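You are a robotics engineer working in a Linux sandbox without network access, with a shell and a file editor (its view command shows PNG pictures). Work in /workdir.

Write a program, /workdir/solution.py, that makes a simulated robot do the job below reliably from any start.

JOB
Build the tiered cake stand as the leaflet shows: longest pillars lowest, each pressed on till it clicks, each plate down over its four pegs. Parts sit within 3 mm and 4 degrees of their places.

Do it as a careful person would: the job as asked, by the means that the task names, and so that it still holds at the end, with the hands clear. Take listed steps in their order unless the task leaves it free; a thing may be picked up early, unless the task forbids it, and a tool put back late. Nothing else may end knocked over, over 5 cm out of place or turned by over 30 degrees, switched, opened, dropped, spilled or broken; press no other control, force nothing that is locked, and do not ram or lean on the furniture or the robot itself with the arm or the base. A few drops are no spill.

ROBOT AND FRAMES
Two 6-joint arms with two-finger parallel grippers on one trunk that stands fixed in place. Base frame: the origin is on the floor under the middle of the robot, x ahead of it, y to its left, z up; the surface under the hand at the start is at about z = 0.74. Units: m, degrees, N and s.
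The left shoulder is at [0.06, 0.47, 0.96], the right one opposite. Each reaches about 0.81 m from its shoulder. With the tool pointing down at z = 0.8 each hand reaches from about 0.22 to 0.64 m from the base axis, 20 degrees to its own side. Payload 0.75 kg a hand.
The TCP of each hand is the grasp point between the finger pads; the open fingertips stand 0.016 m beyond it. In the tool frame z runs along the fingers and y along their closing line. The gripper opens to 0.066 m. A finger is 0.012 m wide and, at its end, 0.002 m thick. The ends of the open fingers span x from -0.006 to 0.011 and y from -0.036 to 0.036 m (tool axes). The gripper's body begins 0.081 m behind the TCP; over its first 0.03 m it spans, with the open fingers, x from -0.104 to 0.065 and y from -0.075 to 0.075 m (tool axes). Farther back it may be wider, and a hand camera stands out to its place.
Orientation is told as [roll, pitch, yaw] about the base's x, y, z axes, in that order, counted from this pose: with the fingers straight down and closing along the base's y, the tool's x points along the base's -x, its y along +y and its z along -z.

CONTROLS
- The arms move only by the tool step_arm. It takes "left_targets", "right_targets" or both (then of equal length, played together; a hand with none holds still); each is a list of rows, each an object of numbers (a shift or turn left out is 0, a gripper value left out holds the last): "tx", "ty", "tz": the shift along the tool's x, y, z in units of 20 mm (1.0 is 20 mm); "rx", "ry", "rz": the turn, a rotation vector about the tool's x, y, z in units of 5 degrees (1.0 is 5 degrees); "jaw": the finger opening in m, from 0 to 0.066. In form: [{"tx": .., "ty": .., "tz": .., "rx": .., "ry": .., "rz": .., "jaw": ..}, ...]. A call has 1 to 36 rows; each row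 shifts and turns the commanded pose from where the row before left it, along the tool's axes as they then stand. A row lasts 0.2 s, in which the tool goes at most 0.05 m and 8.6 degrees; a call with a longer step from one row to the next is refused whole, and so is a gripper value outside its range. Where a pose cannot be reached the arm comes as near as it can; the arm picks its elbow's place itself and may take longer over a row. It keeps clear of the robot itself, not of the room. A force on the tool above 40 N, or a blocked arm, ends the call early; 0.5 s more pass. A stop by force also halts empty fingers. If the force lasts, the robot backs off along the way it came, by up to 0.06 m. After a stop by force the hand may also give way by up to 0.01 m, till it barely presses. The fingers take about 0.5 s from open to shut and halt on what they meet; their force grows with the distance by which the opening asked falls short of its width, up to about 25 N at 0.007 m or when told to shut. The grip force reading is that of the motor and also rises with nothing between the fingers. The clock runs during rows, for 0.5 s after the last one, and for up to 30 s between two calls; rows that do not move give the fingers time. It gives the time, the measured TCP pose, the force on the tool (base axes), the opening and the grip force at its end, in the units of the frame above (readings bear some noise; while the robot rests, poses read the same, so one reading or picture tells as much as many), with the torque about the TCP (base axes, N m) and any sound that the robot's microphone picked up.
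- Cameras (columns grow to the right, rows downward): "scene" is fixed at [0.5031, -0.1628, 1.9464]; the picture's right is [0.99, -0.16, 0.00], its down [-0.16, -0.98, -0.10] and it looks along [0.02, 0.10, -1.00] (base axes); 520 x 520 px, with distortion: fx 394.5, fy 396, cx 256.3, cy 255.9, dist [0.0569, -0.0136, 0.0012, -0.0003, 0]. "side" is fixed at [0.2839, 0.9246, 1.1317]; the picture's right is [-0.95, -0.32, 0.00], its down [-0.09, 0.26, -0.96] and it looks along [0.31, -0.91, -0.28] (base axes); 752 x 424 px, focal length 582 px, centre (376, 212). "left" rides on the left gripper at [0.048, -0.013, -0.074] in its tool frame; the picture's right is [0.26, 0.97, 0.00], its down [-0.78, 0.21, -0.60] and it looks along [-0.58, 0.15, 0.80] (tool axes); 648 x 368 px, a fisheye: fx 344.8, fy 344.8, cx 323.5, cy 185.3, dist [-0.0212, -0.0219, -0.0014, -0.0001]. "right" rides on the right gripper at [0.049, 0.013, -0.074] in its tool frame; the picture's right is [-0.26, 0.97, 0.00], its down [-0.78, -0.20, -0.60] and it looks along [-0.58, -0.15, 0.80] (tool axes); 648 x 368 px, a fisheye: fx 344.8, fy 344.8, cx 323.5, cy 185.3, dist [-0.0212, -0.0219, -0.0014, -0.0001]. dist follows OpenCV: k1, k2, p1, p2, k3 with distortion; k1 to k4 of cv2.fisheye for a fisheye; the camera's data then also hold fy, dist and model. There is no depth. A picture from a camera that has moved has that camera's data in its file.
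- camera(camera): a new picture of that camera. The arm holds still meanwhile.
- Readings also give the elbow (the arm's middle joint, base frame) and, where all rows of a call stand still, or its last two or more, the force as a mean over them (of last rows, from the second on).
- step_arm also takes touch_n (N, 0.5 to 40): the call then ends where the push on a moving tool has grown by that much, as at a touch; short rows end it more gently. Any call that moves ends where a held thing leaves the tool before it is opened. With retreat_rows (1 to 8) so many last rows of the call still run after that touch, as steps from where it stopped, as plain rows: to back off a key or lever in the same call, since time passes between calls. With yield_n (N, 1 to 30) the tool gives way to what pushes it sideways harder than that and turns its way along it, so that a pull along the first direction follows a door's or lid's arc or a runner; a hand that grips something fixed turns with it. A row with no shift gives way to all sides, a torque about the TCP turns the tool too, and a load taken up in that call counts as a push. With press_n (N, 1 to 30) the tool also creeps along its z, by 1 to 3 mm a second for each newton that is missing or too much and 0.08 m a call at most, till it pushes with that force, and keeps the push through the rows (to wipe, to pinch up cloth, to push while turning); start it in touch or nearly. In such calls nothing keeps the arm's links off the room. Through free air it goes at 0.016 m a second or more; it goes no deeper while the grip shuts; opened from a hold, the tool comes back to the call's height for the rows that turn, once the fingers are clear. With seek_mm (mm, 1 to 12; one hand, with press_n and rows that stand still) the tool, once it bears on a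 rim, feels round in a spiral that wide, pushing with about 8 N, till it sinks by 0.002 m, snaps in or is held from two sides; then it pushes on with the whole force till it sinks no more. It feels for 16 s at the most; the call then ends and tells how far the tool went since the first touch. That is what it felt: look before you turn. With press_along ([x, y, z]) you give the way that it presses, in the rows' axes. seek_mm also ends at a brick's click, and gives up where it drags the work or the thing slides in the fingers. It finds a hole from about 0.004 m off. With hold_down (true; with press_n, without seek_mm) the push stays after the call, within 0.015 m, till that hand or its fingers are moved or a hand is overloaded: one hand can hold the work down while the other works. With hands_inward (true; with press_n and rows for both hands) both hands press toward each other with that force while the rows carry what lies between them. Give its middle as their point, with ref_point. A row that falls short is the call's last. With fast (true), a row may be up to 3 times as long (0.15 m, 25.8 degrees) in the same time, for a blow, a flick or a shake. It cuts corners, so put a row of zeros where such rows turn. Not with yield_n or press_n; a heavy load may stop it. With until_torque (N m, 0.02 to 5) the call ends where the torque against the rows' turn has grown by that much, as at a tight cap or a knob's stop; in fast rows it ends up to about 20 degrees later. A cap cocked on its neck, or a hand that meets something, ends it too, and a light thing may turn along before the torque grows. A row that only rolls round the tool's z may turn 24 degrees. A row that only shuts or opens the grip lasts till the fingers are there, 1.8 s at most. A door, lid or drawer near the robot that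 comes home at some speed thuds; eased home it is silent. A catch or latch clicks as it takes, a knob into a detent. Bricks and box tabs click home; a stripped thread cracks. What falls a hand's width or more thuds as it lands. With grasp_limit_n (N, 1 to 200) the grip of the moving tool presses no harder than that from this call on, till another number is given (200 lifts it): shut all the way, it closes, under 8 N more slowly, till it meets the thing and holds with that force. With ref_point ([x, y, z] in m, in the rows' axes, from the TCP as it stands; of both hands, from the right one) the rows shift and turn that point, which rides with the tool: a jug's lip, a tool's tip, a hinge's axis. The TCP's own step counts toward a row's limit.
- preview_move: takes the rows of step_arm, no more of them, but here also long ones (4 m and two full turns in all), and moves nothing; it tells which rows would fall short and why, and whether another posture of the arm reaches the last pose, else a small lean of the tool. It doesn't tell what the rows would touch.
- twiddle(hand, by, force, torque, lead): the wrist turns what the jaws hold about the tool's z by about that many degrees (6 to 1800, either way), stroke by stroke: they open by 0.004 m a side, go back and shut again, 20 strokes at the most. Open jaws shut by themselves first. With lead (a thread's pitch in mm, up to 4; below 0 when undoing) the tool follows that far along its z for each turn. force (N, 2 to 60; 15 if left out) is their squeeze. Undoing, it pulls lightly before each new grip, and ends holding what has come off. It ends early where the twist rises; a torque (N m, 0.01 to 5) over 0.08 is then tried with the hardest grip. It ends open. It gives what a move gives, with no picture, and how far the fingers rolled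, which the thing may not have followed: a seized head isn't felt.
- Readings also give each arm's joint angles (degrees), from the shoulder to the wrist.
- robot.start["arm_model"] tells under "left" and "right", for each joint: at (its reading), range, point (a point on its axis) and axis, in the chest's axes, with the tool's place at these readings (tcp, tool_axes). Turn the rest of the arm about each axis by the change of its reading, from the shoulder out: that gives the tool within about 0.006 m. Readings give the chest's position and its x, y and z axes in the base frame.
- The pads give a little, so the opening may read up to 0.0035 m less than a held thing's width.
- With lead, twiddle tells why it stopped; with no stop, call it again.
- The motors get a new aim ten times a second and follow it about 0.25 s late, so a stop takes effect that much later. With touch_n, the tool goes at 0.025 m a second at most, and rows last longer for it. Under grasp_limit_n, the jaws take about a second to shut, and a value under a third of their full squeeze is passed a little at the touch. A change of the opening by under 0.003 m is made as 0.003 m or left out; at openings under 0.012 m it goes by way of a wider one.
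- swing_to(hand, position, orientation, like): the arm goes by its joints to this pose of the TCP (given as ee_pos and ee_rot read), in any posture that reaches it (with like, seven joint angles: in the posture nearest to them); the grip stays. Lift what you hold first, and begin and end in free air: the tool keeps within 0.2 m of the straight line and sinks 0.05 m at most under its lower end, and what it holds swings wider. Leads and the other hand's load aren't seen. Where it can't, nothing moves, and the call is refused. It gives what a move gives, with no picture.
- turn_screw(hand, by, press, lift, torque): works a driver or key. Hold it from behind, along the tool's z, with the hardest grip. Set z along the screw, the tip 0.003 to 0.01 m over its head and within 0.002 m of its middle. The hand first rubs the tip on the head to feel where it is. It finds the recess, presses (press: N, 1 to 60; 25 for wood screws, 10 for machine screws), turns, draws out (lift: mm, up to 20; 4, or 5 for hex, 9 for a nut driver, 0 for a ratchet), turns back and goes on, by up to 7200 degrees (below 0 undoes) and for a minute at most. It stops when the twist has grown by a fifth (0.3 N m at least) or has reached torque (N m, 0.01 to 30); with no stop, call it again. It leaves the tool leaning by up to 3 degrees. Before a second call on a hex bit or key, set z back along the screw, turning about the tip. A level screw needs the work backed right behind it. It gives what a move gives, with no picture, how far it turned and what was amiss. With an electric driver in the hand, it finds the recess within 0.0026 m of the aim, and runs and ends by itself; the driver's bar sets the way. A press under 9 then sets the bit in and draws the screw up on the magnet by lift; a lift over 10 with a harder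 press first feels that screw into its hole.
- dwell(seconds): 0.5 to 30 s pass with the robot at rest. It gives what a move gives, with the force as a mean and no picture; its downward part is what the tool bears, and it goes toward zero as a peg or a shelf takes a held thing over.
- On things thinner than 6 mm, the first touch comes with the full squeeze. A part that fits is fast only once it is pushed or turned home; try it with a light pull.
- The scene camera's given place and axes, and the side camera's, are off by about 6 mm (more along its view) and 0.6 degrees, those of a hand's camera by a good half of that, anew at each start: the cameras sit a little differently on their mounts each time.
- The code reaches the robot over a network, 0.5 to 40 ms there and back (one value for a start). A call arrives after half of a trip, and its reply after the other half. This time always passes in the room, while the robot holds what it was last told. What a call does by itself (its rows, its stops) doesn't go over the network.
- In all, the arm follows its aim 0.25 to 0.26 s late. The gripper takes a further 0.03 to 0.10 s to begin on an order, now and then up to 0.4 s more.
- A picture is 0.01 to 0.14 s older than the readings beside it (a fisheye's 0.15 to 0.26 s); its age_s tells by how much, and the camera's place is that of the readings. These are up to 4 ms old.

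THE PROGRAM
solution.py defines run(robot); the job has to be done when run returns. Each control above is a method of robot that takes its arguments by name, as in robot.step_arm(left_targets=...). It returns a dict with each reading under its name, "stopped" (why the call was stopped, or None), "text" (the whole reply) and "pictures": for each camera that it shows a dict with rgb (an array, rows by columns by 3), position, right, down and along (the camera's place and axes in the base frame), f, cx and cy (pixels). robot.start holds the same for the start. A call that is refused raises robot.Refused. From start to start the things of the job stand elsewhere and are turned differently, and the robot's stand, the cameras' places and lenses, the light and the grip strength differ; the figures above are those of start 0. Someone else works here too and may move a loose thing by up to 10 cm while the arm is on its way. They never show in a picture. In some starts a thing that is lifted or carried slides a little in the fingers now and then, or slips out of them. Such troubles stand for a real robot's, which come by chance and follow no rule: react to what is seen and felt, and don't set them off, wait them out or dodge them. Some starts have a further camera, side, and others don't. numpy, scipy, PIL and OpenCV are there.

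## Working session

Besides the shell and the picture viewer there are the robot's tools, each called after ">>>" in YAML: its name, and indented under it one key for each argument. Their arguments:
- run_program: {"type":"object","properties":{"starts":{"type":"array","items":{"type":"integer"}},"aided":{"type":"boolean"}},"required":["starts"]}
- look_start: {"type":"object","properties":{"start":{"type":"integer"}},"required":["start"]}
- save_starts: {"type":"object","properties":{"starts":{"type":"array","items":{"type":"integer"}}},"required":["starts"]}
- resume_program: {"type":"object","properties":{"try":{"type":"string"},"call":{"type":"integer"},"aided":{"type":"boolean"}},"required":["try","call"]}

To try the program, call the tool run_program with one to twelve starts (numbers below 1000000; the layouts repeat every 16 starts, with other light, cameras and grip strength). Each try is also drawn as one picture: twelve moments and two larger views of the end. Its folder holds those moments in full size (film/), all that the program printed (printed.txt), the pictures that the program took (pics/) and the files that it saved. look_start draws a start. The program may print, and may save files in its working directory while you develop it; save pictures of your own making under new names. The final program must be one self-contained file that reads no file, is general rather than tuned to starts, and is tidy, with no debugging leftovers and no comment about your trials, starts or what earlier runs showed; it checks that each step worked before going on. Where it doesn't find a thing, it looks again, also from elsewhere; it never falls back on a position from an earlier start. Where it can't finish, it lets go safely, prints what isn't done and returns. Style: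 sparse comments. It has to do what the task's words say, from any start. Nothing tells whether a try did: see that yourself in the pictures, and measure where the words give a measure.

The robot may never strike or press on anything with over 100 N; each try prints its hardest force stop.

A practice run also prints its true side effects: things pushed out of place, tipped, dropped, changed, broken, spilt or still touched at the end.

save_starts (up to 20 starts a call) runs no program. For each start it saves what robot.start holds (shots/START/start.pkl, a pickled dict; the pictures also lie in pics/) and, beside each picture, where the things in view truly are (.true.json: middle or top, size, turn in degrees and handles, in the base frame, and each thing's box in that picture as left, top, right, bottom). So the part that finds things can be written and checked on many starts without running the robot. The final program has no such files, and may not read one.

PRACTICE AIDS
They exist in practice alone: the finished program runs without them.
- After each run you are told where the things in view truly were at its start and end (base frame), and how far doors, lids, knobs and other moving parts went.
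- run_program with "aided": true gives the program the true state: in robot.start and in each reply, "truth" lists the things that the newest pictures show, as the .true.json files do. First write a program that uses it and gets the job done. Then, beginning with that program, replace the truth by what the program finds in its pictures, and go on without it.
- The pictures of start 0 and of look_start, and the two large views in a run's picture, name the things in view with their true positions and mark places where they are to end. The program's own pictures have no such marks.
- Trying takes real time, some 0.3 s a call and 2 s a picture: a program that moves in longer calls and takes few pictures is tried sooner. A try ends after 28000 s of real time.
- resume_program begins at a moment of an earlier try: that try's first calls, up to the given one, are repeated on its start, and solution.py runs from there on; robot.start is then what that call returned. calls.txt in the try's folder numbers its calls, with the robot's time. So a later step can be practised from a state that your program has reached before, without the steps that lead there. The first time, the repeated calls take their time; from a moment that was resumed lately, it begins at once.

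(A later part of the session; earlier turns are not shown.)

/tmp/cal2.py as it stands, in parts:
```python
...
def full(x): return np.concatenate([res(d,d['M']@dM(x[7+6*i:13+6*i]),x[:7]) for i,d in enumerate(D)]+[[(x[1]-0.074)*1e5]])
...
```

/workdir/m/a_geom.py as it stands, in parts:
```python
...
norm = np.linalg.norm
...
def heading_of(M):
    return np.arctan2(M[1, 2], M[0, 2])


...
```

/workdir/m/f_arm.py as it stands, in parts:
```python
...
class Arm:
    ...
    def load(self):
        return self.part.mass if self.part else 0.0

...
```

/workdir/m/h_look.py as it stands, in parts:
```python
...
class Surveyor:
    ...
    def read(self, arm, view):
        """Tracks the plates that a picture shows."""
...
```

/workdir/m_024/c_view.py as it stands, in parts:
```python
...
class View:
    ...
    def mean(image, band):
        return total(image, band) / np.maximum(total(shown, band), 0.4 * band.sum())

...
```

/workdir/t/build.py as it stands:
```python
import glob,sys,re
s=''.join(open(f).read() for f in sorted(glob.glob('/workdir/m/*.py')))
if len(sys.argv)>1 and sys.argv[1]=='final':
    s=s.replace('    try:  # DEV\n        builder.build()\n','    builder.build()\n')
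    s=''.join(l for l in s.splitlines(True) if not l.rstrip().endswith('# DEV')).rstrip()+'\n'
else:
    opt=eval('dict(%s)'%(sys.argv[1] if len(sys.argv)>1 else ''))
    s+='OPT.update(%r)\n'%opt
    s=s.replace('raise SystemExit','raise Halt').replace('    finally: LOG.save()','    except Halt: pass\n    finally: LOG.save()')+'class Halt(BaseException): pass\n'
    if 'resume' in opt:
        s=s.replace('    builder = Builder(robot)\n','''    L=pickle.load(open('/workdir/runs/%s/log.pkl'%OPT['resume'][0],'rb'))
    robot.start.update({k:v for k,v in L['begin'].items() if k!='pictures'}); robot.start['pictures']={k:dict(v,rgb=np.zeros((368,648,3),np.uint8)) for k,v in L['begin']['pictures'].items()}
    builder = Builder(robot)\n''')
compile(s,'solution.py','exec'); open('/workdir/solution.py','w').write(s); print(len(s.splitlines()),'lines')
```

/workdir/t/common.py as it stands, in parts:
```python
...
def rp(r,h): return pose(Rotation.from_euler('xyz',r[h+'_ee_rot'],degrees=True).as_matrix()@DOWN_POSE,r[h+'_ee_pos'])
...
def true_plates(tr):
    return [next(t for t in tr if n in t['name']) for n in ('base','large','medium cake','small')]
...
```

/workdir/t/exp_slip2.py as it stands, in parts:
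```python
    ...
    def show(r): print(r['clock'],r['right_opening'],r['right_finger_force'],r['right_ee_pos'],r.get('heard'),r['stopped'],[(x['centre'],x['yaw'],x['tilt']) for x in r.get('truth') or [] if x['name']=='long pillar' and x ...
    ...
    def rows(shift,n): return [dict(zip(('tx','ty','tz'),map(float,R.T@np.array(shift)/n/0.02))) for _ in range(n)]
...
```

```bash
cd /workdir && python3 t/build.py "troubles=10" && python3 - <<'E'
import re
s=open('t/show.py').read(); print(s)
E
```

```text
2272 lines
import sys,re,glob
for d in sys.argv[1:]:
  for f in sorted(glob.glob('/workdir/runs/%s*/log.txt'%d)):
    print('==',f.split('/')[-2]); out=''
    for l in open(f):
        l=l.strip(); w=l.split()
        if not w or w[0] in('view','miss','confirm','closed','held','press','track'):
            if not w: continue
            if w[0]=='track' and w[2]=='False': out+=' F%s'%w[3][1]
            if w[0]=='view': out+=' v'
            if w[0]=='confirm': out+=' c'+l[l.index('share')+6:][:4]+re.sub(r'\s+',',',l[l.index('['):].replace('[ ','['))
            if w[0]=='held': out+=' h'+w[5]
            if w[0]=='press': out+=' '+w[2]+('!' if 'snap' in l else '')
            continue
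        if w[0]=='STEP': out+='\n%s/%.0fs'%(w[1],float(w[3]))
        elif w[0]=='take': out+=' '+w[1][0]+w[2]+' $'+w[4]+' a'+w[w.index('angle')+1]+(' STAGE' if 'stage' in l else '')
        elif w[0]=='hang': out+=' H'+w[2][0]
        elif w[0]=='missing': out+=' '+('' if '[0, 0, 0]' in l else l[:18])+'shift'+re.sub(r'\s+',' ',l[l.rindex('['):])
        elif w[0]=='TROUBLE': out+=' '+l[:110]
        elif w[0]=='plate': out+=' lies'+l[l.index(']')+1:].replace('  ',' ')
        elif w[0]=='found': out+=' found'+''.join(x[:2] for x in re.findall(r'\d[SL]\(',l))
        else: out+=' '+re.sub(r'\s+',' ',l)
    print(out)
```

>>> run_program:
  starts: [41,48,51,52,55,58,59,61,62,66]
  aided: true

```text
start 41: the program ran to its end; ended at 870 s after 455 calls; force stops 0; side effects: none; picture: runs/031_start41/film.png
truly, at the start (base frame, m): cake stand base middle [0.513, -0.032, 0.754], turned -89.0 degrees; large cake plate middle [0.55, -0.341, 0.759], turned -100.0 degrees; medium cake plate middle [0.58, 0.275, 0.759], turned -92.0 degrees; small cake plate middle [0.42, 0.346, 0.77], turned -92.0 degrees; long pillar middle [0.436, -0.23, 0.789], turned -100.0 degrees; long pillar middle [0.426, -0.289, 0.789], turned -100.0 degrees; long pillar middle [0.416, -0.348, 0.789], turned -100.0 degrees; long pillar middle [0.406, -0.408, 0.789], turned -100.0 degrees; medium pillar middle [0.38, -0.221, 0.782], turned -100.0 degrees; medium pillar middle [0.37, -0.28, 0.782], turned -100.0 degrees; medium pillar middle [0.351, -0.358, 0.76], turned -20.0 degrees; medium pillar middle [0.351, -0.398, 0.782], turned -100.0 degrees; short pillar middle [0.394, 0.262, 0.76], turned -122.0 degrees; short pillar middle [0.468, 0.216, 0.76],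 turned -100.0 degrees; short pillar middle [0.392, 0.13, 0.756], turned -134.0 degrees; short pillar middle [0.335, 0.169, 0.757], turned 133.0 degrees
truly, at the end (base frame, m): cake stand base middle [0.512, -0.033, 0.754], turned -89.0 degrees; large cake plate middle [0.511, -0.032, 0.843], turned -134.0 degrees; medium cake plate middle [0.511, -0.032, 0.908], turned -89.0 degrees; small cake plate middle [0.511, -0.033, 0.97], turned -44.0 degrees; long pillar middle [0.462, -0.085, 0.799], turned -100.0 degrees; long pillar middle [0.46, 0.017, 0.799], turned -134.0 degrees; long pillar middle [0.564, -0.082, 0.799], turned -149.0 degrees; long pillar middle [0.562, 0.02, 0.799], turned -163.0 degrees; medium pillar middle [0.51, 0.022, 0.871], turned 150.0 degrees; medium pillar middle [0.565, -0.031, 0.871], turned -163.0 degrees; medium pillar middle [0.457, -0.034, 0.871], turned -167.0 degrees; medium pillar middle [0.513, -0.086, 0.871], turned 93.0 degrees; short pillar middle [0.485, -0.007, 0.929], turned 25.0 degrees; short pillar middle [0.486, -0.058, 0.929], turned 140.0 degrees; short pillar middle [0.536, -0.006, 0.929], turned 100.0 degrees; short pillar middle [0.537, -0.057, 0.929], turned 132.0 degrees

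start 48: the program ran to its end; ended at 1269 s after 650 calls; force stops 0; side effects: none; picture: runs/031_start48/film.png
truly, at the start (base frame, m): cake stand base middle [0.552, -0.077, 0.754], turned -91.0 degrees; large cake plate middle [0.595, -0.361, 0.759], turned -87.0 degrees; medium cake plate middle [0.631, 0.215, 0.759], turned -88.0 degrees; small cake plate middle [0.463, 0.299, 0.77], turned -84.0 degrees; long pillar middle [0.446, -0.278, 0.76], turned -123.0 degrees; long pillar middle [0.462, -0.337, 0.789], turned -87.0 degrees; long pillar middle [0.465, -0.397, 0.789], turned -87.0 degrees; long pillar middle [0.525, -0.535, 0.752], turned -4.0 degrees; medium pillar middle [0.404, -0.28, 0.782], turned -87.0 degrees; medium pillar middle [0.407, -0.34, 0.782], turned -87.0 degrees; medium pillar middle [0.471, -0.479, 0.76], turned 162.0 degrees; medium pillar middle [0.407, -0.444, 0.761], turned 27.0 degrees; short pillar middle [0.462, 0.19, 0.76], turned 91.0 degrees; short pillar middle [0.563, 0.092, 0.757], turned -97.0 degrees; short pillar middle [0.347, 0.2, 0.752], turned -6.0 degrees; short pillar middle [0.392, 0.074, 0.752], turned -138.0 degrees
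truly, at the end (base frame, m): cake stand base middle [0.521, -0.049, 0.754], turned -89.0 degrees; large cake plate middle [0.521, -0.048, 0.843], turned -134.0 degrees; medium cake plate middle [0.52, -0.047, 0.908], turned -89.0 degrees; small cake plate middle [0.52, -0.047, 0.97], turned -44.0 degrees; long pillar middle [0.471, -0.1, 0.799], turned -99.0 degrees; long pillar middle [0.573, -0.099, 0.799], turned -140.0 degrees; long pillar middle [0.572, 0.003, 0.799], turned -145.0 degrees; long pillar middle [0.47, 0.002, 0.799], turned -110.0 degrees; medium pillar middle [0.575, -0.048, 0.871], turned 49.0 degrees; medium pillar middle [0.52, 0.006, 0.871], turned -7.0 degrees; medium pillar middle [0.521, -0.102, 0.871], turned -79.0 degrees; medium pillar middle [0.467, -0.049, 0.871], turned 164.0 degrees; short pillar middle [0.494, -0.022, 0.929], turned 150.0 degrees; short pillar middle [0.545, -0.022, 0.929], turned 62.0 degrees; short pillar middle [0.546, -0.073, 0.929], turned 7.0 degrees; short pillar middle [0.495, -0.073, 0.929], turned 85.0 degrees
Trying again: the left arm was stopped: stopped in row 4 (left hand): the held thing left the tool; the commanded pose is now the measured one

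start 51: the program ran to its end; ended at 1096 s after 577 calls; force stops 0; side effects: none; picture: runs/031_start51/film.png
truly, at the start (base frame, m): cake stand base middle [0.466, 0.03, 0.754], turned -108.0 degrees; large cake plate middle [0.545, -0.275, 0.759], turned -90.0 degrees; medium cake plate middle [0.582, 0.362, 0.759], turned -85.0 degrees; small cake plate middle [0.414, 0.413, 0.77], turned -85.0 degrees; long pillar middle [0.414, -0.185, 0.789], turned -90.0 degrees; long pillar middle [0.414, -0.245, 0.789], turned -90.0 degrees; long pillar middle [0.414, -0.305, 0.789], turned -90.0 degrees; long pillar middle [0.356, -0.342, 0.76], turned -103.0 degrees; medium pillar middle [0.358, -0.185, 0.782], turned -90.0 degrees; medium pillar middle [0.347, -0.294, 0.76], turned -87.0 degrees; medium pillar middle [0.437, -0.434, 0.752], turned 13.0 degrees; medium pillar middle [0.344, -0.483, 0.752], turned 64.0 degrees; short pillar middle [0.454, 0.308, 0.775], turned -85.0 degrees; short pillar middle [0.451, 0.23, 0.76], turned 0.0 degrees; short pillar middle [0.501, 0.461, 0.76], turned 3.0 degrees; short pillar middle [0.382, 0.292, 0.76], turned -78.0 degrees
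truly, at the end (base frame, m): cake stand base middle [0.465, 0.029, 0.754], turned -108.0 degrees; large cake plate middle [0.465, 0.028, 0.843], turned -63.0 degrees; medium cake plate middle [0.466, 0.028, 0.908], turned -18.0 degrees; small cake plate middle [0.465, 0.027, 0.97], turned 117.0 degrees; long pillar middle [0.498, -0.035, 0.799], turned -116.0 degrees; long pillar middle [0.432, 0.093, 0.799], turned -127.0 degrees; long pillar middle [0.529, 0.062, 0.799], turned -161.0 degrees; long pillar middle [0.401, -0.004, 0.799], turned -63.0 degrees; medium pillar middle [0.482, 0.08, 0.871], turned 180.0 degrees; medium pillar middle [0.517, 0.012, 0.871], turned -113.0 degrees; medium pillar middle [0.414, 0.045, 0.871], turned 111.0 degrees; medium pillar middle [0.449, -0.023, 0.871], turned -36.0 degrees; short pillar middle [0.434, 0.011, 0.929], turned -145.0 degrees; short pillar middle [0.498, 0.044, 0.929], turned 79.0 degrees; short pillar middle [0.449, 0.06, 0.929], turned 115.0 degrees; short pillar middle [0.482, -0.004, 0.929], turned 93.0 degrees
Trying again: the right hand did not get a proper hold

start 52: the program ran to its end; ended at 946 s after 512 calls; force stops 0; side effects: none; picture: runs/031_start52/film.png
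truly, at the start (base frame, m): cake stand base middle [0.495, 0.023, 0.754], turned -91.0 degrees; large cake plate middle [0.545, -0.275, 0.759], turned -90.0 degrees; medium cake plate middle [0.566, 0.318, 0.759], turned -92.0 degrees; small cake plate middle [0.407, 0.39, 0.77], turned -92.0 degrees; long pillar middle [0.419, -0.197, 0.76], turned 93.0 degrees; long pillar middle [0.414, -0.245, 0.789], turned -90.0 degrees; long pillar middle [0.348, -0.256, 0.76], turned -113.0 degrees; long pillar middle [0.477, -0.422, 0.758], turned -168.0 degrees; medium pillar middle [0.358, -0.185, 0.782], turned -90.0 degrees; medium pillar middle [0.372, -0.321, 0.76], turned -19.0 degrees; medium pillar middle [0.404, -0.426, 0.752], turned -96.0 degrees; medium pillar middle [0.375, -0.368, 0.76], turned 80.0 degrees; short pillar middle [0.375, 0.22, 0.76], turned -125.0 degrees; short pillar middle [0.431, 0.223, 0.775], turned -92.0 degrees; short pillar middle [0.407, 0.278, 0.76], turned -35.0 degrees; short pillar middle [0.309, 0.25, 0.752], turned -176.0 degrees
truly, at the end (base frame, m): cake stand base middle [0.494, 0.021, 0.754], turned -90.0 degrees; large cake plate middle [0.494, 0.022, 0.843], turned -135.0 degrees; medium cake plate middle [0.493, 0.022, 0.908], turned -90.0 degrees; small cake plate middle [0.493, 0.023, 0.97], turned -45.0 degrees; long pillar middle [0.545, -0.03, 0.799], turned -121.0 degrees; long pillar middle [0.545, 0.072, 0.799], turned -118.0 degrees; long pillar middle [0.443, -0.03, 0.799], turned -99.0 degrees; long pillar middle [0.443, 0.072, 0.799], turned -106.0 degrees; medium pillar middle [0.494, 0.076, 0.871], turned 164.0 degrees; medium pillar middle [0.548, 0.022, 0.871], turned -139.0 degrees; medium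 pillar middle [0.494, -0.032, 0.871], turned -106.0 degrees; medium pillar middle [0.44, 0.021, 0.871], turned -107.0 degrees; short pillar middle [0.519, -0.003, 0.929], turned 99.0 degrees; short pillar middle [0.519, 0.048, 0.929], turned -85.0 degrees; short pillar middle [0.468, 0.048, 0.929], turned 99.0 degrees; short pillar middle [0.468, -0.003, 0.929], turned -122.0 degrees

start 55: the program ran to its end; ended at 878 s after 469 calls; force stops 0; side effects: none; picture: runs/031_start55/film.png
truly, at the start (base frame, m): cake stand base middle [0.574, 0.021, 0.754], turned -93.0 degrees; large cake plate middle [0.596, -0.266, 0.759], turned -87.0 degrees; medium cake plate middle [0.613, 0.335, 0.759], turned -91.0 degrees; small cake plate middle [0.452, 0.403, 0.77], turned -91.0 degrees; long pillar middle [0.46, -0.183, 0.789], turned -87.0 degrees; long pillar middle [0.411, -0.186, 0.76], turned -4.0 degrees; long pillar middle [0.467, -0.303, 0.789], turned -87.0 degrees; long pillar middle [0.423, -0.302, 0.76], turned -61.0 degrees; medium pillar middle [0.435, -0.381, 0.76], turned -44.0 degrees; medium pillar middle [0.408, -0.246, 0.782], turned -87.0 degrees; medium pillar middle [0.508, -0.443, 0.752], turned -57.0 degrees; medium pillar middle [0.427, -0.454, 0.752], turned -48.0 degrees; short pillar middle [0.48, 0.295, 0.775], turned -91.0 degrees; short pillar middle [0.537, 0.219, 0.761], turned 91.0 degrees; short pillar middle [0.371, 0.205, 0.758], turned 155.0 degrees; short pillar middle [0.42, 0.237, 0.775], turned -91.0 degrees
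truly, at the end (base frame, m): cake stand base middle [0.517, -0.014, 0.754], turned -97.0 degrees; large cake plate middle [0.516, -0.014, 0.843], turned -52.0 degrees; medium cake plate middle [0.515, -0.013, 0.908], turned 173.0 degrees; small cake plate middle [0.514, -0.013, 0.97], turned 128.0 degrees; long pillar middle [0.573, 0.03, 0.799], turned 9.0 degrees; long pillar middle [0.561, -0.071, 0.799], turned -87.0 degrees; long pillar middle [0.472, 0.042, 0.799], turned -131.0 degrees; long pillar middle [0.46, -0.059, 0.799], turned -103.0 degrees; medium pillar middle [0.569, -0.021, 0.871], turned -137.0 degrees; medium pillar middle [0.522, 0.039, 0.871], turned -20.0 degrees; medium pillar middle [0.509, -0.068, 0.871], turned 166.0 degrees; medium pillar middle [0.462, -0.008, 0.871], turned 22.0 degrees; short pillar middle [0.493, 0.015, 0.929], turned -65.0 degrees; short pillar middle [0.487, -0.036, 0.929], turned -180.0 degrees; short pillar middle [0.543, 0.009, 0.929], turned 92.0 degrees; short pillar middle [0.537, -0.042, 0.929], turned 9.0 degrees

start 58: the program ran to its end; ended at 1107 s after 580 calls; force stops 0; side effects: none; picture: runs/031_start58/film.png
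truly, at the start (base frame, m): cake stand base middle [0.607, -0.067, 0.754], turned -92.0 degrees; large cake plate middle [0.695, -0.375, 0.759], turned -90.0 degrees; medium cake plate middle [0.714, 0.27, 0.759], turned -83.0 degrees; small cake plate middle [0.546, 0.316, 0.77], turned -83.0 degrees; long pillar middle [0.564, -0.285, 0.789], turned -90.0 degrees; long pillar middle [0.57, -0.527, 0.757], turned -31.0 degrees; long pillar middle [0.564, -0.405, 0.789], turned -90.0 degrees; long pillar middle [0.632, -0.545, 0.752], turned -58.0 degrees; medium pillar middle [0.508, -0.285, 0.782], turned -90.0 degrees; medium pillar middle [0.522, -0.351, 0.76], turned 75.0 degrees; medium pillar middle [0.517, -0.462, 0.76], turned 95.0 degrees; medium pillar middle [0.496, -0.578, 0.752], turned 57.0 degrees; short pillar middle [0.588, 0.212, 0.775], turned -83.0 degrees; short pillar middle [0.646, 0.112, 0.756], turned -28.0 degrees; short pillar middle [0.525, 0.171, 0.76], turned -109.0 degrees; short pillar middle [0.631, 0.355, 0.76], turned -117.0 degrees
truly, at the end (base frame, m): cake stand base middle [0.557, -0.041, 0.754], turned -87.0 degrees; large cake plate middle [0.557, -0.041, 0.843], turned -42.0 degrees; medium cake plate middle [0.556, -0.04, 0.908], turned -87.0 degrees; small cake plate middle [0.556, -0.04, 0.97], turned -42.0 degrees; long pillar middle [0.611, -0.09, 0.799], turned -125.0 degrees; long pillar middle [0.504, 0.007, 0.799], turned -107.0 degrees; long pillar middle [0.606, 0.012, 0.799], turned -119.0 degrees; long pillar middle [0.509, -0.094, 0.799], turned -175.0 degrees; medium pillar middle [0.61, -0.038, 0.871], turned 18.0 degrees; medium pillar middle [0.503, -0.044, 0.871], turned 123.0 degrees; medium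 pillar middle [0.554, 0.013, 0.871], turned -174.0 degrees; medium pillar middle [0.559, -0.095, 0.871], turned 36.0 degrees; short pillar middle [0.532, -0.067, 0.929], turned -140.0 degrees; short pillar middle [0.582, -0.065, 0.929], turned 139.0 degrees; short pillar middle [0.58, -0.014, 0.929], turned -179.0 degrees; short pillar middle [0.529, -0.016, 0.929], turned -171.0 degrees

start 59: the program ran to its end; ended at 901 s after 492 calls; force stops 0; side effects: none; picture: runs/031_start59/film.png
truly, at the start (base frame, m): cake stand base middle [0.524, 0.043, 0.754], turned 80.0 degrees; large cake plate middle [0.598, -0.272, 0.759], turned -89.0 degrees; medium cake plate middle [0.611, 0.359, 0.759], turned -88.0 degrees; small cake plate middle [0.447, 0.42, 0.77], turned -88.0 degrees; long pillar middle [0.458, -0.22, 0.76], turned -158.0 degrees; long pillar middle [0.402, -0.37, 0.76], turned 170.0 degrees; long pillar middle [0.467, -0.303, 0.789], turned -89.0 degrees; long pillar middle [0.467, -0.363, 0.789], turned -89.0 degrees; medium pillar middle [0.41, -0.183, 0.782], turned -89.0 degrees; medium pillar middle [0.41, -0.243, 0.782], turned -89.0 degrees; medium pillar middle [0.41, -0.32, 0.76], turned -64.0 degrees; medium pillar middle [0.484, -0.444, 0.752], turned -131.0 degrees; short pillar middle [0.481, 0.313, 0.775], turned -88.0 degrees; short pillar middle [0.483, 0.255, 0.775], turned -88.0 degrees; short pillar middle [0.421, 0.311, 0.775], turned -88.0 degrees; short pillar middle [0.413, 0.242, 0.76], turned -155.0 degrees
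truly, at the end (base frame, m): cake stand base middle [0.496, 0.011, 0.754], turned 81.0 degrees; large cake plate middle [0.495, 0.012, 0.843], turned -54.0 degrees; medium cake plate middle [0.495, 0.012, 0.908], turned -99.0 degrees; small cake plate middle [0.494, 0.012, 0.97], turned 126.0 degrees; long pillar middle [0.539, -0.047, 0.799], turned -111.0 degrees; long pillar middle [0.438, -0.031, 0.799], turned -85.0 degrees; long pillar middle [0.453, 0.069, 0.799], turned -79.0 degrees; long pillar middle [0.554, 0.054, 0.799], turned -101.0 degrees; medium pillar middle [0.548, 0.003, 0.871], turned -133.0 degrees; medium pillar middle [0.503, 0.065, 0.871], turned 165.0 degrees; medium pillar middle [0.442, 0.02, 0.871], turned -97.0 degrees; medium pillar middle [0.487, -0.042, 0.871], turned -99.0 degrees; short pillar middle [0.465, -0.009, 0.929], turned 19.0 degrees; short pillar middle [0.473, 0.041, 0.929], turned -67.0 degrees; short pillar middle [0.524, 0.034, 0.929], turned -147.0 degrees; short pillar middle [0.516, -0.017, 0.929], turned 127.0 degrees

start 61: the program ran to its end; ended at 1033 s after 525 calls; force stops 0; side effects: none; picture: runs/031_start61/film.png
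truly, at the start (base frame, m): cake stand base middle [0.631, -0.084, 0.754], turned -1.0 degrees; large cake plate middle [0.695, -0.382, 0.759], turned -93.0 degrees; medium cake plate middle [0.714, 0.227, 0.759], turned -93.0 degrees; small cake plate middle [0.555, 0.301, 0.77], turned -93.0 degrees; long pillar middle [0.556, -0.32, 0.76], turned -105.0 degrees; long pillar middle [0.565, -0.53, 0.757], turned -19.0 degrees; long pillar middle [0.563, -0.404, 0.789], turned -93.0 degrees; long pillar middle [0.559, -0.464, 0.789], turned -93.0 degrees; medium pillar middle [0.514, -0.281, 0.782], turned -93.0 degrees; medium pillar middle [0.501, -0.481, 0.76], turned 70.0 degrees; medium pillar middle [0.612, -0.532, 0.756], turned -144.0 degrees; medium pillar middle [0.517, -0.427, 0.76], turned -84.0 degrees; short pillar middle [0.58, 0.191, 0.775], turned -93.0 degrees; short pillar middle [0.617, 0.118, 0.761], turned 91.0 degrees; short pillar middle [0.531, 0.179, 0.76], turned 13.0 degrees; short pillar middle [0.517, 0.136, 0.775], turned -93.0 degrees
truly, at the end (base frame, m): cake stand base middle [0.558, -0.051, 0.754], turned 6.0 degrees; large cake plate middle [0.557, -0.051, 0.843], turned -39.0 degrees; medium cake plate middle [0.557, -0.051, 0.908], turned -84.0 degrees; small cake plate middle [0.557, -0.051, 0.97], turned -40.0 degrees; long pillar middle [0.512, -0.107, 0.799], turned 154.0 degrees; long pillar middle [0.502, -0.006, 0.799], turned -83.0 degrees; long pillar middle [0.603, 0.004, 0.799], turned -1.0 degrees; long pillar middle [0.613, -0.097, 0.799], turned -39.0 degrees; medium pillar middle [0.611, -0.045, 0.871], turned 8.0 degrees; medium pillar middle [0.563, -0.105, 0.871], turned -144.0 degrees; medium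 pillar middle [0.503, -0.056, 0.871], turned -171.0 degrees; medium pillar middle [0.552, 0.003, 0.871], turned -168.0 degrees; short pillar middle [0.579, -0.023, 0.929], turned -168.0 degrees; short pillar middle [0.584, -0.073, 0.929], turned -159.0 degrees; short pillar middle [0.529, -0.028, 0.929], turned 95.0 degrees; short pillar middle [0.534, -0.078, 0.929], turned -53.0 degrees

start 62: the program ran to its end; ended at 985 s after 574 calls; force stops 0; side effects: none; picture: runs/031_start62/film.png
truly, at the start (base frame, m): cake stand base middle [0.478, 0.049, 0.754], turned 1.0 degrees; large cake plate middle [0.553, -0.27, 0.759], turned -90.0 degrees; medium cake plate middle [0.579, 0.337, 0.759], turned -92.0 degrees; small cake plate middle [0.42, 0.41, 0.77], turned -92.0 degrees; long pillar middle [0.423, -0.18, 0.789], turned -90.0 degrees; long pillar middle [0.422, -0.24, 0.789], turned -90.0 degrees; long pillar middle [0.382, -0.438, 0.752], turned -99.0 degrees; long pillar middle [0.439, -0.416, 0.757], turned -3.0 degrees; medium pillar middle [0.367, -0.18, 0.782], turned -90.0 degrees; medium pillar middle [0.366, -0.24, 0.782], turned -90.0 degrees; medium pillar middle [0.366, -0.3, 0.782], turned -90.0 degrees; medium pillar middle [0.385, -0.37, 0.76], turned 105.0 degrees; short pillar middle [0.372, 0.312, 0.76], turned -138.0 degrees; short pillar middle [0.47, 0.249, 0.76], turned 86.0 degrees; short pillar middle [0.55, 0.456, 0.76], turned 179.0 degrees; short pillar middle [0.327, 0.214, 0.752], turned 92.0 degrees
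truly, at the end (base frame, m): cake stand base middle [0.462, 0.03, 0.754], turned 0.0 degrees; large cake plate middle [0.461, 0.03, 0.843], turned -45.0 degrees; medium cake plate middle [0.46, 0.031, 0.908], turned -90.0 degrees; small cake plate middle [0.46, 0.031, 0.97], turned 135.0 degrees; long pillar middle [0.411, 0.081, 0.799], turned -108.0 degrees; long pillar middle [0.513, 0.081, 0.799], turned -157.0 degrees; long pillar middle [0.411, -0.021, 0.799], turned -53.0 degrees; long pillar middle [0.513, -0.021, 0.799], turned -100.0 degrees; medium pillar middle [0.407, 0.03, 0.871], turned -114.0 degrees; medium pillar middle [0.515, 0.03, 0.871], turned -141.0 degrees; medium pillar middle [0.461, 0.084, 0.871], turned -129.0 degrees; medium pillar middle [0.461, -0.024, 0.871], turned -130.0 degrees; short pillar middle [0.435, 0.005, 0.929], turned -175.0 degrees; short pillar middle [0.486, 0.006, 0.929], turned 168.0 degrees; short pillar middle [0.435, 0.056, 0.929], turned 117.0 degrees; short pillar middle [0.486, 0.056, 0.929], turned 83.0 degrees

start 66: the program ran to its end; ended at 906 s after 476 calls; force stops 0; side effects: none; picture: runs/031_start66/film.png
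truly, at the start (base frame, m): cake stand base middle [0.59, 0.023, 0.754], turned -86.0 degrees; large cake plate middle [0.645, -0.275, 0.759], turned -90.0 degrees; medium cake plate middle [0.665, 0.314, 0.759], turned -89.0 degrees; small cake plate middle [0.502, 0.377, 0.77], turned -89.0 degrees; long pillar middle [0.514, -0.185, 0.789], turned -90.0 degrees; long pillar middle [0.514, -0.245, 0.789], turned -90.0 degrees; long pillar middle [0.54, -0.451, 0.752], turned -103.0 degrees; long pillar middle [0.488, -0.426, 0.757], turned -150.0 degrees; medium pillar middle [0.458, -0.185, 0.782], turned -90.0 degrees; medium pillar middle [0.518, -0.357, 0.76], turned 63.0 degrees; medium pillar middle [0.517, -0.305, 0.76], turned 41.0 degrees; medium pillar middle [0.458, -0.365, 0.782], turned -90.0 degrees; short pillar middle [0.507, 0.28, 0.76], turned 26.0 degrees; short pillar middle [0.572, 0.226, 0.76], turned 60.0 degrees; short pillar middle [0.657, 0.423, 0.76], turned 57.0 degrees; short pillar middle [0.492, 0.213, 0.76], turned -24.0 degrees
truly, at the end (base frame, m): cake stand base middle [0.522, -0.01, 0.754], turned -91.0 degrees; large cake plate middle [0.521, -0.01, 0.843], turned -46.0 degrees; medium cake plate middle [0.52, -0.009, 0.908], turned -91.0 degrees; small cake plate middle [0.519, -0.009, 0.97], turned -46.0 degrees; long pillar middle [0.472, 0.042, 0.799], turned -2.0 degrees; long pillar middle [0.574, 0.04, 0.799], turned -131.0 degrees; long pillar middle [0.572, -0.062, 0.799], turned 116.0 degrees; long pillar middle [0.47, -0.06, 0.799], turned 160.0 degrees; medium pillar middle [0.522, 0.044, 0.871], turned 5.0 degrees; medium pillar middle [0.52, -0.064, 0.871], turned -131.0 degrees; medium pillar middle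 [0.467, -0.009, 0.871], turned -35.0 degrees; medium pillar middle [0.575, -0.011, 0.871], turned -89.0 degrees; short pillar middle [0.495, -0.034, 0.929], turned 178.0 degrees; short pillar middle [0.546, 0.016, 0.929], turned -126.0 degrees; short pillar middle [0.495, 0.017, 0.929], turned 155.0 degrees; short pillar middle [0.545, -0.035, 0.929], turned 137.0 degrees
```

```bash
cd /workdir && cat > t/ends.py <<'E'
exec(open('/workdir/t/dbg.py').read())
R=[]
for a in sys.argv[1:]:
  for d in sorted(glob.glob('/workdir/runs/%s*'%a)):
    L=pickle.load(open(d+'/log.pkl','rb')); T=[c['r']['truth'] for c in L['calls'] if c['r'].get('truth')]
    if not T: continue
    last={}
    for tr in T[-12:]:
        for t in tr:
            if 'pillar' not in t['name']: last[t['name']]=t
    if len(last)<4: continue
    P=np.array([t['centre'] for t in true_plates(list(last.values()))])
    if P[3,2]<0.96: continue
    D=np.diff(P[:,:2],axis=0)*1e3; R.append(np.r_[D.ravel(),D.sum(0)]); print(d[14:],D.round().astype(int).tolist(),'total %.1f'%norm(D.sum(0)),[t['yaw']%45 for t in true_plates(list(last.values()))])
R=np.array(R); print('mean',R.mean(0).round(2),'sd',R.std(0).round(2))
E
python3 t/ends.py 020 021 022 023 024 031; python3 t/show.py 031 | sed 's/up \[[^]]*\]//g; s/c0\.\([0-9]*\)\[[^]]*\]/c\1/g; s/  */ /g' | grep -n "==\|OFF\|TROUBLE\|missing\|rim" | cut -c1-260
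```

```text
020_start32 [[0, 1], [-1, 1], [1, 0]] total 2.0 [0.0, 0.0, 0.0, 0.0]
021_start42 [[0, -1], [0, 0], [-1, 0]] total 1.4 [1.0, 1.0, 1.0, 1.0]
021_start49 [[1, 0], [-1, 1], [0, 0]] total 1.0 [2.0, 2.0, 1.0, 1.0]
022_start36 [[0, 1], [-1, 1], [0, 0]] total 2.2 [0.0, 44.0, 44.0, 44.0]
022_start50 [[0, 1], [-1, 0], [-1, 0]] total 2.2 [43.0, 43.0, 43.0, 43.0]
023_start37 [[-1, 1], [0, 1], [0, 1]] total 3.2 [40.0, 40.0, 40.0, 40.0]
023_start38 [[-1, 0], [0, 0], [0, 1]] total 1.4 [31.0, 31.0, 31.0, 31.0]
023_start39 [[0, 1], [0, 0], [0, 1]] total 2.0 [36.0, 36.0, 36.0, 36.0]
023_start45 [[-1, 1], [0, -1], [0, 1]] total 1.4 [5.0, 5.0, 6.0, 6.0]
024_start40 [[-1, 1], [-1, 1], [0, 1]] total 3.6 [19.0, 19.0, 19.0, 19.0]
024_start43 [[-1, 0], [0, 1], [-1, 0]] total 2.2 [37.0, 37.0, 37.0, 37.0]
024_start44 [[-1, 0], [-1, 1], [-1, 1]] total 3.6 [1.0, 1.0, 1.0, 1.0]
024_start47 [[-1, 0], [0, 1], [0, 1]] total 2.2 [39.0, 39.0, 39.0, 39.0]
031_start41 [[-1, 1], [0, 0], [0, -1]] total 1.0 [1.0, 1.0, 1.0, 1.0]
031_start48 [[0, 1], [-1, 1], [0, 0]] total 2.2 [1.0, 1.0, 1.0, 1.0]
031_start51 [[0, -1], [1, 0], [-1, -1]] total 2.0 [27.0, 27.0, 27.0, 27.0]
031_start52 [[0, 1], [-1, 0], [0, 1]] total 2.2 [0.0, 0.0, 0.0, 0.0]
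031_start55 [[-1, 0], [-1, 1], [-1, 0]] total 3.2 [38.0, 38.0, 38.0, 38.0]
031_start58 [[0, 0], [-1, 1], [0, 0]] total 1.4 [3.0, 3.0, 3.0, 3.0]
031_start59 [[-1, 1], [0, 0], [-1, 0]] total 2.2 [36.0, 36.0, 36.0, 36.0]
031_start61 [[-1, 0], [0, 0], [0, 0]] total 1.0 [6.0, 6.0, 6.0, 5.0]
031_start62 [[-1, 0], [-1, 1], [0, 0]] total 2.2 [0.0, 0.0, 0.0, 0.0]
031_start66 [[-1, 0], [-1, 1], [-1, 0]] total 3.2 [44.0, 44.0, 44.0, 44.0]
mean [-0.52  0.39 -0.48  0.52 -0.3   0.26 -1.3   1.17] sd [0.58 0.64 0.58 0.58 0.55 0.61 0.91 1.13]
1:== 031_start41
3:0/0s OFF 1 right [-1.8 -1. 0.7 1.4 -0.3 -1.2] [ 0.321 -0.52 1.169] v v v v v v v v v v v v found2L2L2L2L found0S0S1S0S1L0S1S1S shift[0. 0. 0.]
13:264/491s OFF 265 right [ 0.2 -1.4 -0.1 -0.3 -0.1 0.2] [ 0.32 -0.517 1.174] lplate $1.4 a40 HT HT 5.7 5.1 HT -0.1 -2.3 v lies [-0.4 -0.8 -1.4 -1. ] 1.4
19:421/801s v lplate $0.9 a40 v HT HT 0.8 0.7 v lies [-1.5 -2.2 -1. -0.4] 1.7 OFF 455 left [-0.1 -1.4 -0. 0.5 -0.3 -0.1] [0.317 0.508 1.176]
20:== 031_start48
25:71/191s drag right [-0.03 0.035 0. ] cost 0.8 OFF 72 left [ 0.2 -1.5 0.3 0. 0.1 -0.2] [0.32 0.518 1.174] v
33:239/520s OFF 240 right [-0.6 1.1 -1.3 0.2 1.5 -1. ] [ 0.528 -0.05 0.874] rplate $0.4 a20 HT HF 12.0 12.0 HF 11.9 11.9 HF 11.8 11.9 HF 11.4 11.4 HF 18.5 18.4 HF 9.8 9.7 HT 2.0 2.0 v lies [-0.8 -0.8 -1.6 -1.6] 1.9
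36:395/743s r1 $1.2 a50 OFF 396 right [ 0.3 -1.7 1.5 -0.8 -0.3 2. ] [ 0.442 -0.406 0.888] v c64 OFF 398 right [ 0.5 -1.6 1.3 1.5 -0.3 -1.1] [ 0.466 -0.471 0.873] OFF 399 right [ 0.1 -1.3 1.1 3.1 -1. -2.9] [ 0.465 -0.473 0.831] OFF 409 right [ 0.1 1.4 -0.9 -2.8
38:452/842s OFF 453 right [ 1.4 -1.5 0.8 -1.2 -0.2 2.5] [ 0.322 -0.509 1.171] lplate $1.9 a40 v HT HT -0.8 -0.8 v lies [-1. -0.8 -1. -1.2] 0.4
39:479/901s l2 $0.5 a50 v c67 h48.9 OFF 495 left [ 0.1 -0.4 1.3 0.1 -0.4 -0.7] [0.474 0.015 1.028] v h50.1 0.5 0.0 -0.0 -0.8!
43:589/1142s lplate $1.0 a45 v HT TROUBLE 604 the left arm was stopped: stopped in row 4 (left hand): the held thing left the tool; the commande
46:== 031_start51
53:138/291s rplate $0.6 a25 HT OFF 150 right [ 0.5 0.7 -1.4 0.2 0.7 0.3] [0.469 0.03 0.895] OFF 151 right [ 0.1 0.6 -1.5 0.3 0.5 0.1] [0.474 0.028 0.877] HT 7.3 6.5 HT 8.9 8.6 HT 9.1 9.1 HT 8.7 8.8 HT 8.7 8.7 HT 1.0 0.9 F0 v lies [-1.2 -0.4 -1.8 -2.6] 0.8 v li
55:265/463s r1 $1.1 a60 v c73 OFF 268 right [ 0.5 0.6 -2.4 -0.8 1.1 -0.2] [ 0.356 -0.294 1.326] OFF 280 right [ 0.2 1.4 -0.9 -3.2 0.4 1.6] [ 0.367 -0.296 1.316] h60.6 v h60.6 1.6 0.7!
56:299/540s r1 $1.5 a60 STAGE v c71 TROUBLE 311 the right hand did not get a proper hold
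57:311/565s OFF 315 right [ 0.6 -1.7 -0.1 -0.3 0.5 0.3] [ 0.331 -0.516 1.179] OFF 317 right [-0. 1.5 -2. 0.5 1. -1.1] [0.417 0.023 0.956] v v v OFF 323 right [ 0.1 2.1 -3.7 0.2 0.8 0.5] [ 0.499 -0.093 0.955] v found1L1L shift[0. 0. 0.]
61:388/720s OFF 389 right [ 0.9 -1.7 0.7 0. 0. 0.9] [ 0.332 -0.514 1.175] lplate $0.4 a20 v OFF 396 left [-0. 0.7 -1.4 0.2 0.6 0.2] [0.593 0.365 0.994] HT HT 1.8 0.7 v lies [-0.1 0.2 -0.1 -0.4] 0.5
67:541/1026s lplate $0.4 a20 HT OFF 555 left [ 0.1 -0.8 1.4 0.2 -0.8 -0. ] [0.466 0.033 1.012] OFF 556 left [ 0.1 -0.1 2. 0.3 -0.7 0.1] [0.465 0.035 0.981] HT 0.4 0.2 OFF 572 left [ 0. -0.7 1.4 0.4 -0.2 0.1] [0.466 0.035 1.03 ] v lies [-1.2 2.7 2. -1.9] 1.4 OF
68:== 031_start52
70:0/0s OFF 1 right [-1.9 -0.8 0.6 1.2 -0.4 -1.2] [ 0.322 -0.521 1.169] OFF 3 left [-1.2 -1.3 0.9 1. -0.4 -0.6] [0.321 0.518 1.169] v F0 v v v v v v v v v v v found2L2L2L2S found0S1L1S1L0L0L1L0L shift[0. 0. 0.]
80:270/508s r1 $1.5 a120 STAGE v c71 rim 
82:308/591s OFF 310 left [ 0.1 -0.7 1.6 0.1 -0.4 -0.6] [0.486 0.029 0.938] lplate $0.6 a25 HT HT 6.0 5.5 HT 6.2 1.6 v lies [0.8 0.7 0.4 0.4] 1.6
85:408/753s l2 $0.7 a45 c80 OFF 421 left [ 0.3 1. -1.7 -0.3 1. 0.8] [0.518 0.053 0.964] h44.9 OFF 423 left [-0.2 1. -1.3 -0.1 0.7 0.3] [0.52 0.056 0.947] h45.2 0.4 -0.2!
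88:481/896s lplate $0.5 a25 HT HT -0.1 -0.3 v lies [-0.6 -0.9 -0.7 -0.5] 0.7 OFF 512 left [-0.4 -1.4 0.4 0.1 -0.4 -0.5] [0.317 0.521 1.171]
89:== 031_start55
91:0/0s OFF 3 left [-1.3 -1.2 0.8 1.2 -0.4 -0.9] [0.321 0.518 1.169] v v v v v v v v Fo v v v v v v found2S2S2L2L found0S1S0S1L1L0L1L0L shift[-0.055 -0.03 0. ]
95:96/187s r0 $0.2 a50 c74 h49.9 OFF 107 right [-0.1 -0.7 1.7 0.1 -1.1 -0.4] [ 0.526 -0.041 0.899] v h49.9 1.6 0.9 0.1!
106:376/692s l2 $1.0 a50 OFF 377 left [-0.1 -1.3 0.3 -0.1 -0.3 -0.2] [0.353 0.279 0.886] v c63 h49.4 h49.6 0.0!
109:437/815s lplate $0.9 a35 HT HT 2.3 -0.3 v lies [-1.2 -0.8 -1.3 -1.7] 0.9 OFF 469 left [ 0.4 -1.5 0.7 -0.3 -0.6 0.9] [0.319 0.511 1.171]
110:== 031_start58
114:51/112s drag right [-0.025 0.012 0. ] cost 1.4 OFF 53 right [-0.2 1. -1.5 0.1 0.4 -0.5] [ 0.551 -0.019 0.863] v
115:73/149s drag right [-0.022 0.007 -0. ] cost 1.5 OFF 88 right [-0.1 -0.7 1.7 -0.2 -1. 0.2] [ 0.557 -0.176 0.897] v
127:354/673s lplate $2.1 a45 HT HT -0.1 -0.7 OFF 387 left [ 0. 0.5 -1.7 0.4 1.3 -0.1] [ 0.551 -0.04 0.966] v lies [-0.1 -0.9 -1.3 -0.4] 1.6
128:389/737s l2 $0.9 a55 v c48 OFF 402 left [-0.1 0.8 -1.4 -0.6 1. 0.5] [ 0.577 -0.059 0.964] h56.6 OFF 404 left [ 0.1 0.5 -2. -1. 1. 1. ] [ 0.578 -0.063 0.952] h56.3 8.4 8.1 h56.1 0.8 0.4 -0.6!
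130:460/854s l2 $3.1 a90 STAGE OFF 462 left [-0.2 -1.1 1.4 -0.3 -0.7 0.4] [0.485 0.141 0.897] v c60 
131:479/903s l2 $1.1 a50 v c75 OFF 489 left [ 0.1 0.7 -1.4 -0.6 0.6 0.5] [ 0.573 -0.011 0.966] h49.5 h49.8 0.9 0.5 -0.5!
134:545/1040s lplate $1.2 a50 v HT HT 2.2 0.1 v lies [-1.6 -2.1 -1.3 -0.8] 0.5 OFF 580 left [ 0.8 -2.2 1.5 -0.2 -0.8 0.9] [0.317 0.508 1.17 ]
135:== 031_start59
137:0/0s OFF 1 right [-1.7 -0.9 0.2 1.5 0.1 -1.3] [ 0.321 -0.519 1.171] v OFF 8 right [ 0.1 0.5 1.3 -0.1 -1.1 -0. ] [ 0.432 -0.296 0.889] v Fo v v v Fo v v OFF 20 right [-0.2 -1.6 0.9 0.2 -0.2 -0.4] [ 0.316 -0.512 1.172] v v F3 v v F2 v v found2S2S2S2L found0L
139:51/117s r0 $0.7 a50 c80 h49.9 OFF 65 right [-0.3 -0.4 1.4 0.3 -0.4 -0.8] [ 0.512 -0.056 0.883] v h49.9 1.4 0.4!
145:210/394s r1 $0.2 a50 OFF 212 right [ 0. -1. 1.8 -0.1 -0.7 -0.1] [ 0.407 -0.254 0.872] c79 h49.7 v h49.7 0.8!
149:318/585s OFF 319 right [-0.2 -2.2 1. -0.1 -0.1 0.6] [ 0.311 -0.517 1.172] lplate $0.8 a25 HT HT 3.2 0.7 v lies [1.8 2.5 1. 0.3] 1.5
155:== 031_start61
157:0/0s OFF 3 left [-1.6 -0.9 0.7 1.4 -0.3 -1.3] [0.322 0.519 1.169] v v v Fo v OFF 14 right [ 0.2 -0.6 1.4 -0.1 -0.3 0.4] [ 0.538 -0.175 0.876] v v v v F0 v v v v found2S2L2S2L found0L1L1L0L0S1S0S1L shift[-0.075 0.03 0. ]
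159:48/118s drag right [-0.038 0.015 -0. ] cost 1.6 OFF 49 left [-0.4 -1.3 -0. 0.2 -0. -0.5] [0.321 0.521 1.176] v
169:281/558s r1 $1.2 a55 v c62 OFF 292 right [ 0.1 -0.9 1.5 -0.1 -0.7 0.4] [ 0.532 -0.506 0.862] h54.6 h54.6 2.2 1.6!
170:305/604s r1 $1.9 a70 v c71 OFF 308 right [-0. -1.2 1.9 -0.2 -1. -0.4] [ 0.615 -0.528 0.878] OFF 309 right [-0. -0.8 1.9 0.2 -1.1 -0. ] [ 0.615 -0.527 0.826] OFF 318 right [ 0.2 1.1 -2. 0.4 0.9 -0.2] [ 0.496 -0.048 0.927] h70.6 OFF 320 right [ 0. 0.6 -1.8 0
171:333/654s OFF 334 right [ 0.6 -1.5 -0. -0.8 0.4 1.3] [ 0.323 -0.509 1.176] OFF 335 left [ 0.2 -0.2 1.4 -0.4 -0.4 0.4] [ 0.554 -0.047 0.935] lplate $2.7 a50 v HT HT -0.7 -0.7 v lies [-0.4 -1.3 -1.5 -0.6] 1.5
173:395/766s l2 $2.7 a45 c79 h44.9 h45.2 1.9 2.0 1.5 1.1 1.1 0.2! OFF 426 left [-0. -0.7 1.4 -0.5 -0.5 0.5] [ 0.532 -0.07 0.968]
177:491/960s v lplate $1.3 a50 v HT HT 0.9 0.9 OFF 522 left [ 0.1 -0.8 1.8 -0.3 -0.4 0.4] [ 0.553 -0.043 1.03 ] v lies [-1.6 -1.9 -1.3 -1. ] 1.6 OFF 525 left [ 0.5 -1.6 -0.3 0.2 0.2 -0. ] [0.323 0.517 1.177]
178:== 031_start62
180:0/0s OFF 1 right [-1.6 -1. 0.8 1.2 -0.2 -1.1] [ 0.321 -0.52 1.168] v v v v v v v v v v v F2 v v found2L2L2L2L found1S0L0S1L1S0L1S0S shift[-0.015 -0.015 0. ]
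193:329/599s lplate $0.4 a20 OFF 342 left [ 0. 0.8 -1.7 0.2 1. 0.7] [0.579 0.344 1.071] HT HT -0.2 -0.3 v lies [ 0.9 0.4 -0.1 0.3] 0.7
196:408/748s l2 $0.3 a50 v c57 rim h50.2 h50.2 0.7!
198:457/834s F2 v lplate $0.4 a20 HT OFF 472 left [ 0. 1.3 -2. 0.1 0.8 -0. ] [0.464 0.029 1.011] OFF 473 left [ 0. 1.5 -1.6 -0.1 0.9 0.2] [0.464 0.03 0.987] HT 4.0 4.2 HT 4.8 4.8 HT 4.5 4.4 HT 4.8 4.2 HT 4.7 4.7 HT 5.3 4.8 HT 5.1 4.9 HT 1.2 -0.7 v lies [ 1.4 -
199:== 031_start66
201:0/0s OFF 3 left [-1.4 -0.9 1. 1. -0.3 -0.9] [0.321 0.519 1.167] v v F0 v v v v v v F0 v v Fo v v v found2L2L2L2L found0L1L0S1L1S0S0L1S shift[-0.07 -0.03 0. ]
213:284/527s r1 $0.6 a55 v c72 OFF 293 right [ 0.1 0.7 -1.4 0.2 0.7 0.5] [ 0.543 -0.386 0.877] h54.9 h54.9 0.5!
```

```bash
cd /workdir && cat > t/drift.py <<'E'
exec(open('/workdir/t/dbg.py').read())
names=['base','large','medium cake','small']
A={1:[],2:[],3:[]}
for a in sys.argv[1:]:
  for d in sorted(glob.glob('/workdir/runs/%s*'%a)):
    L=pickle.load(open(d+'/log.pkl','rb')); C=L['calls']
    def cen(n,k):
        t=[t for t in C[n]['r'].get('truth') or [] if names[k] in t['name']]
        return np.array(t[0]['centre']) if t else np.full(3,np.nan)
    for n,c in enumerate(C):
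        if c['name']!='step_arm' or n<L['first']+5: continue
        side='left' if 'left_targets' in c['args'] else 'right'; rows=c['args'][side+'_targets']
        prev=C[n-1]
        if len(rows)==1 and abs(rows[0]['jaw']-0.044)<1e-6 and prev['name']=='step_arm' and prev['args'].get(side+'_targets',[{}])[-1].get('jaw')==0:
            p=rp(c['r'],side)[:3,3]
            for k in (1,2,3):
                if norm((cen(n,k)-p)[:2])<0.03 and cen(n,k)[2]>0.83 and abs(cen(n,k)[2]-p[2])<0.03 and abs(p[2]-(0.845,0.91,0.961)[k-1])<0.012:
                    idx=[n-4,n-3,n-2,n-1,n,n+1]
                    if any(C[i]['name']=='camera' for i in idx): continue
                    off=np.array([(cen(i,k)-cen(i,k-1))[:2] for i in idx])*1e3
                    tool=np.array([rp(C[i]['r'],side)[:3,3]-p for i in idx[:-1]])*1e3
                    M=rp(c['r'],side); A[k].append((off,tool,np.degrees(heading_of(M)),side))
for k in A:
    print(k,len(A[k]),'heading',np.round([a[2] for a in A[k]]),set(a[3] for a in A[k]))
    print(' plate-below (sink, press3, press6, relax, open, rise)',np.nanmean([a[0] for a in A[k]],0).round(2).tolist())
    print(' tool',np.mean([a[1] for a in A[k]],0).round(2).tolist(),'sd',np.std([a[1] for a in A[k]],0).round(1).tolist())
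E
python3 t/drift.py 022 023 024 031
```

```text
1 10 heading [28. 55. 74. 28. 22. 76. 31. 27. 74. 29.] {'right'}
 plate-below (sink, press3, press6, relax, open, rise) [[0.7, 0.8], [0.3, 0.2], [-0.1, -0.1], [-0.2, -0.2], [-0.2, -0.1], [-0.2, -0.1]]
 tool [[1.17, 0.9, 4.74], [0.66, 0.36, 2.03], [0.4, 0.08, -0.38], [0.22, -0.02, 0.01], [0.0, 0.0, 0.0]] sd [[0.4, 0.9, 2.7], [0.4, 0.7, 2.9], [0.5, 0.6, 0.7], [0.4, 0.6, 0.5], [0.0, 0.0, 0.0]]
2 11 heading [-46.  -9. -88. -35.  -8. -77. -51. -28. -14. -34. -83.] {'left'}
 plate-below (sink, press3, press6, relax, open, rise) [[0.55, -0.55], [-0.09, -0.36], [-0.27, 0.09], [-0.18, 0.36], [-0.09, 0.73], [-0.09, 0.73]]
 tool [[0.83, -0.76, 2.62], [0.36, -0.39, 1.11], [0.05, 0.11, -0.78], [-0.18, 0.17, -0.52], [0.0, 0.0, 0.0]] sd [[1.0, 0.6, 2.9], [0.7, 0.6, 2.7], [0.5, 0.4, 1.4], [0.5, 0.4, 0.8], [0.0, 0.0, 0.0]]
3 10 heading [-29. -29. -44. -47. -30. -55. -27. -29. -45. -43.] {'left'}
 plate-below (sink, press3, press6, relax, open, rise) [[-0.2, 0.1], [-0.4, 0.3], [-0.4, 0.3], [-0.6, 0.4], [-0.4, 0.2], [-0.4, 0.2]]
 tool [[1.11, -0.97, 2.34], [0.38, -0.43, 0.63], [0.07, -0.05, -0.08], [0.06, -0.13, 0.12], [0.0, 0.0, 0.0]] sd [[0.5, 0.5, 2.4], [0.3, 0.6, 1.2], [0.4, 0.4, 0.4], [0.4, 0.4, 0.4], [0.0, 0.0, 0.0]]
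```

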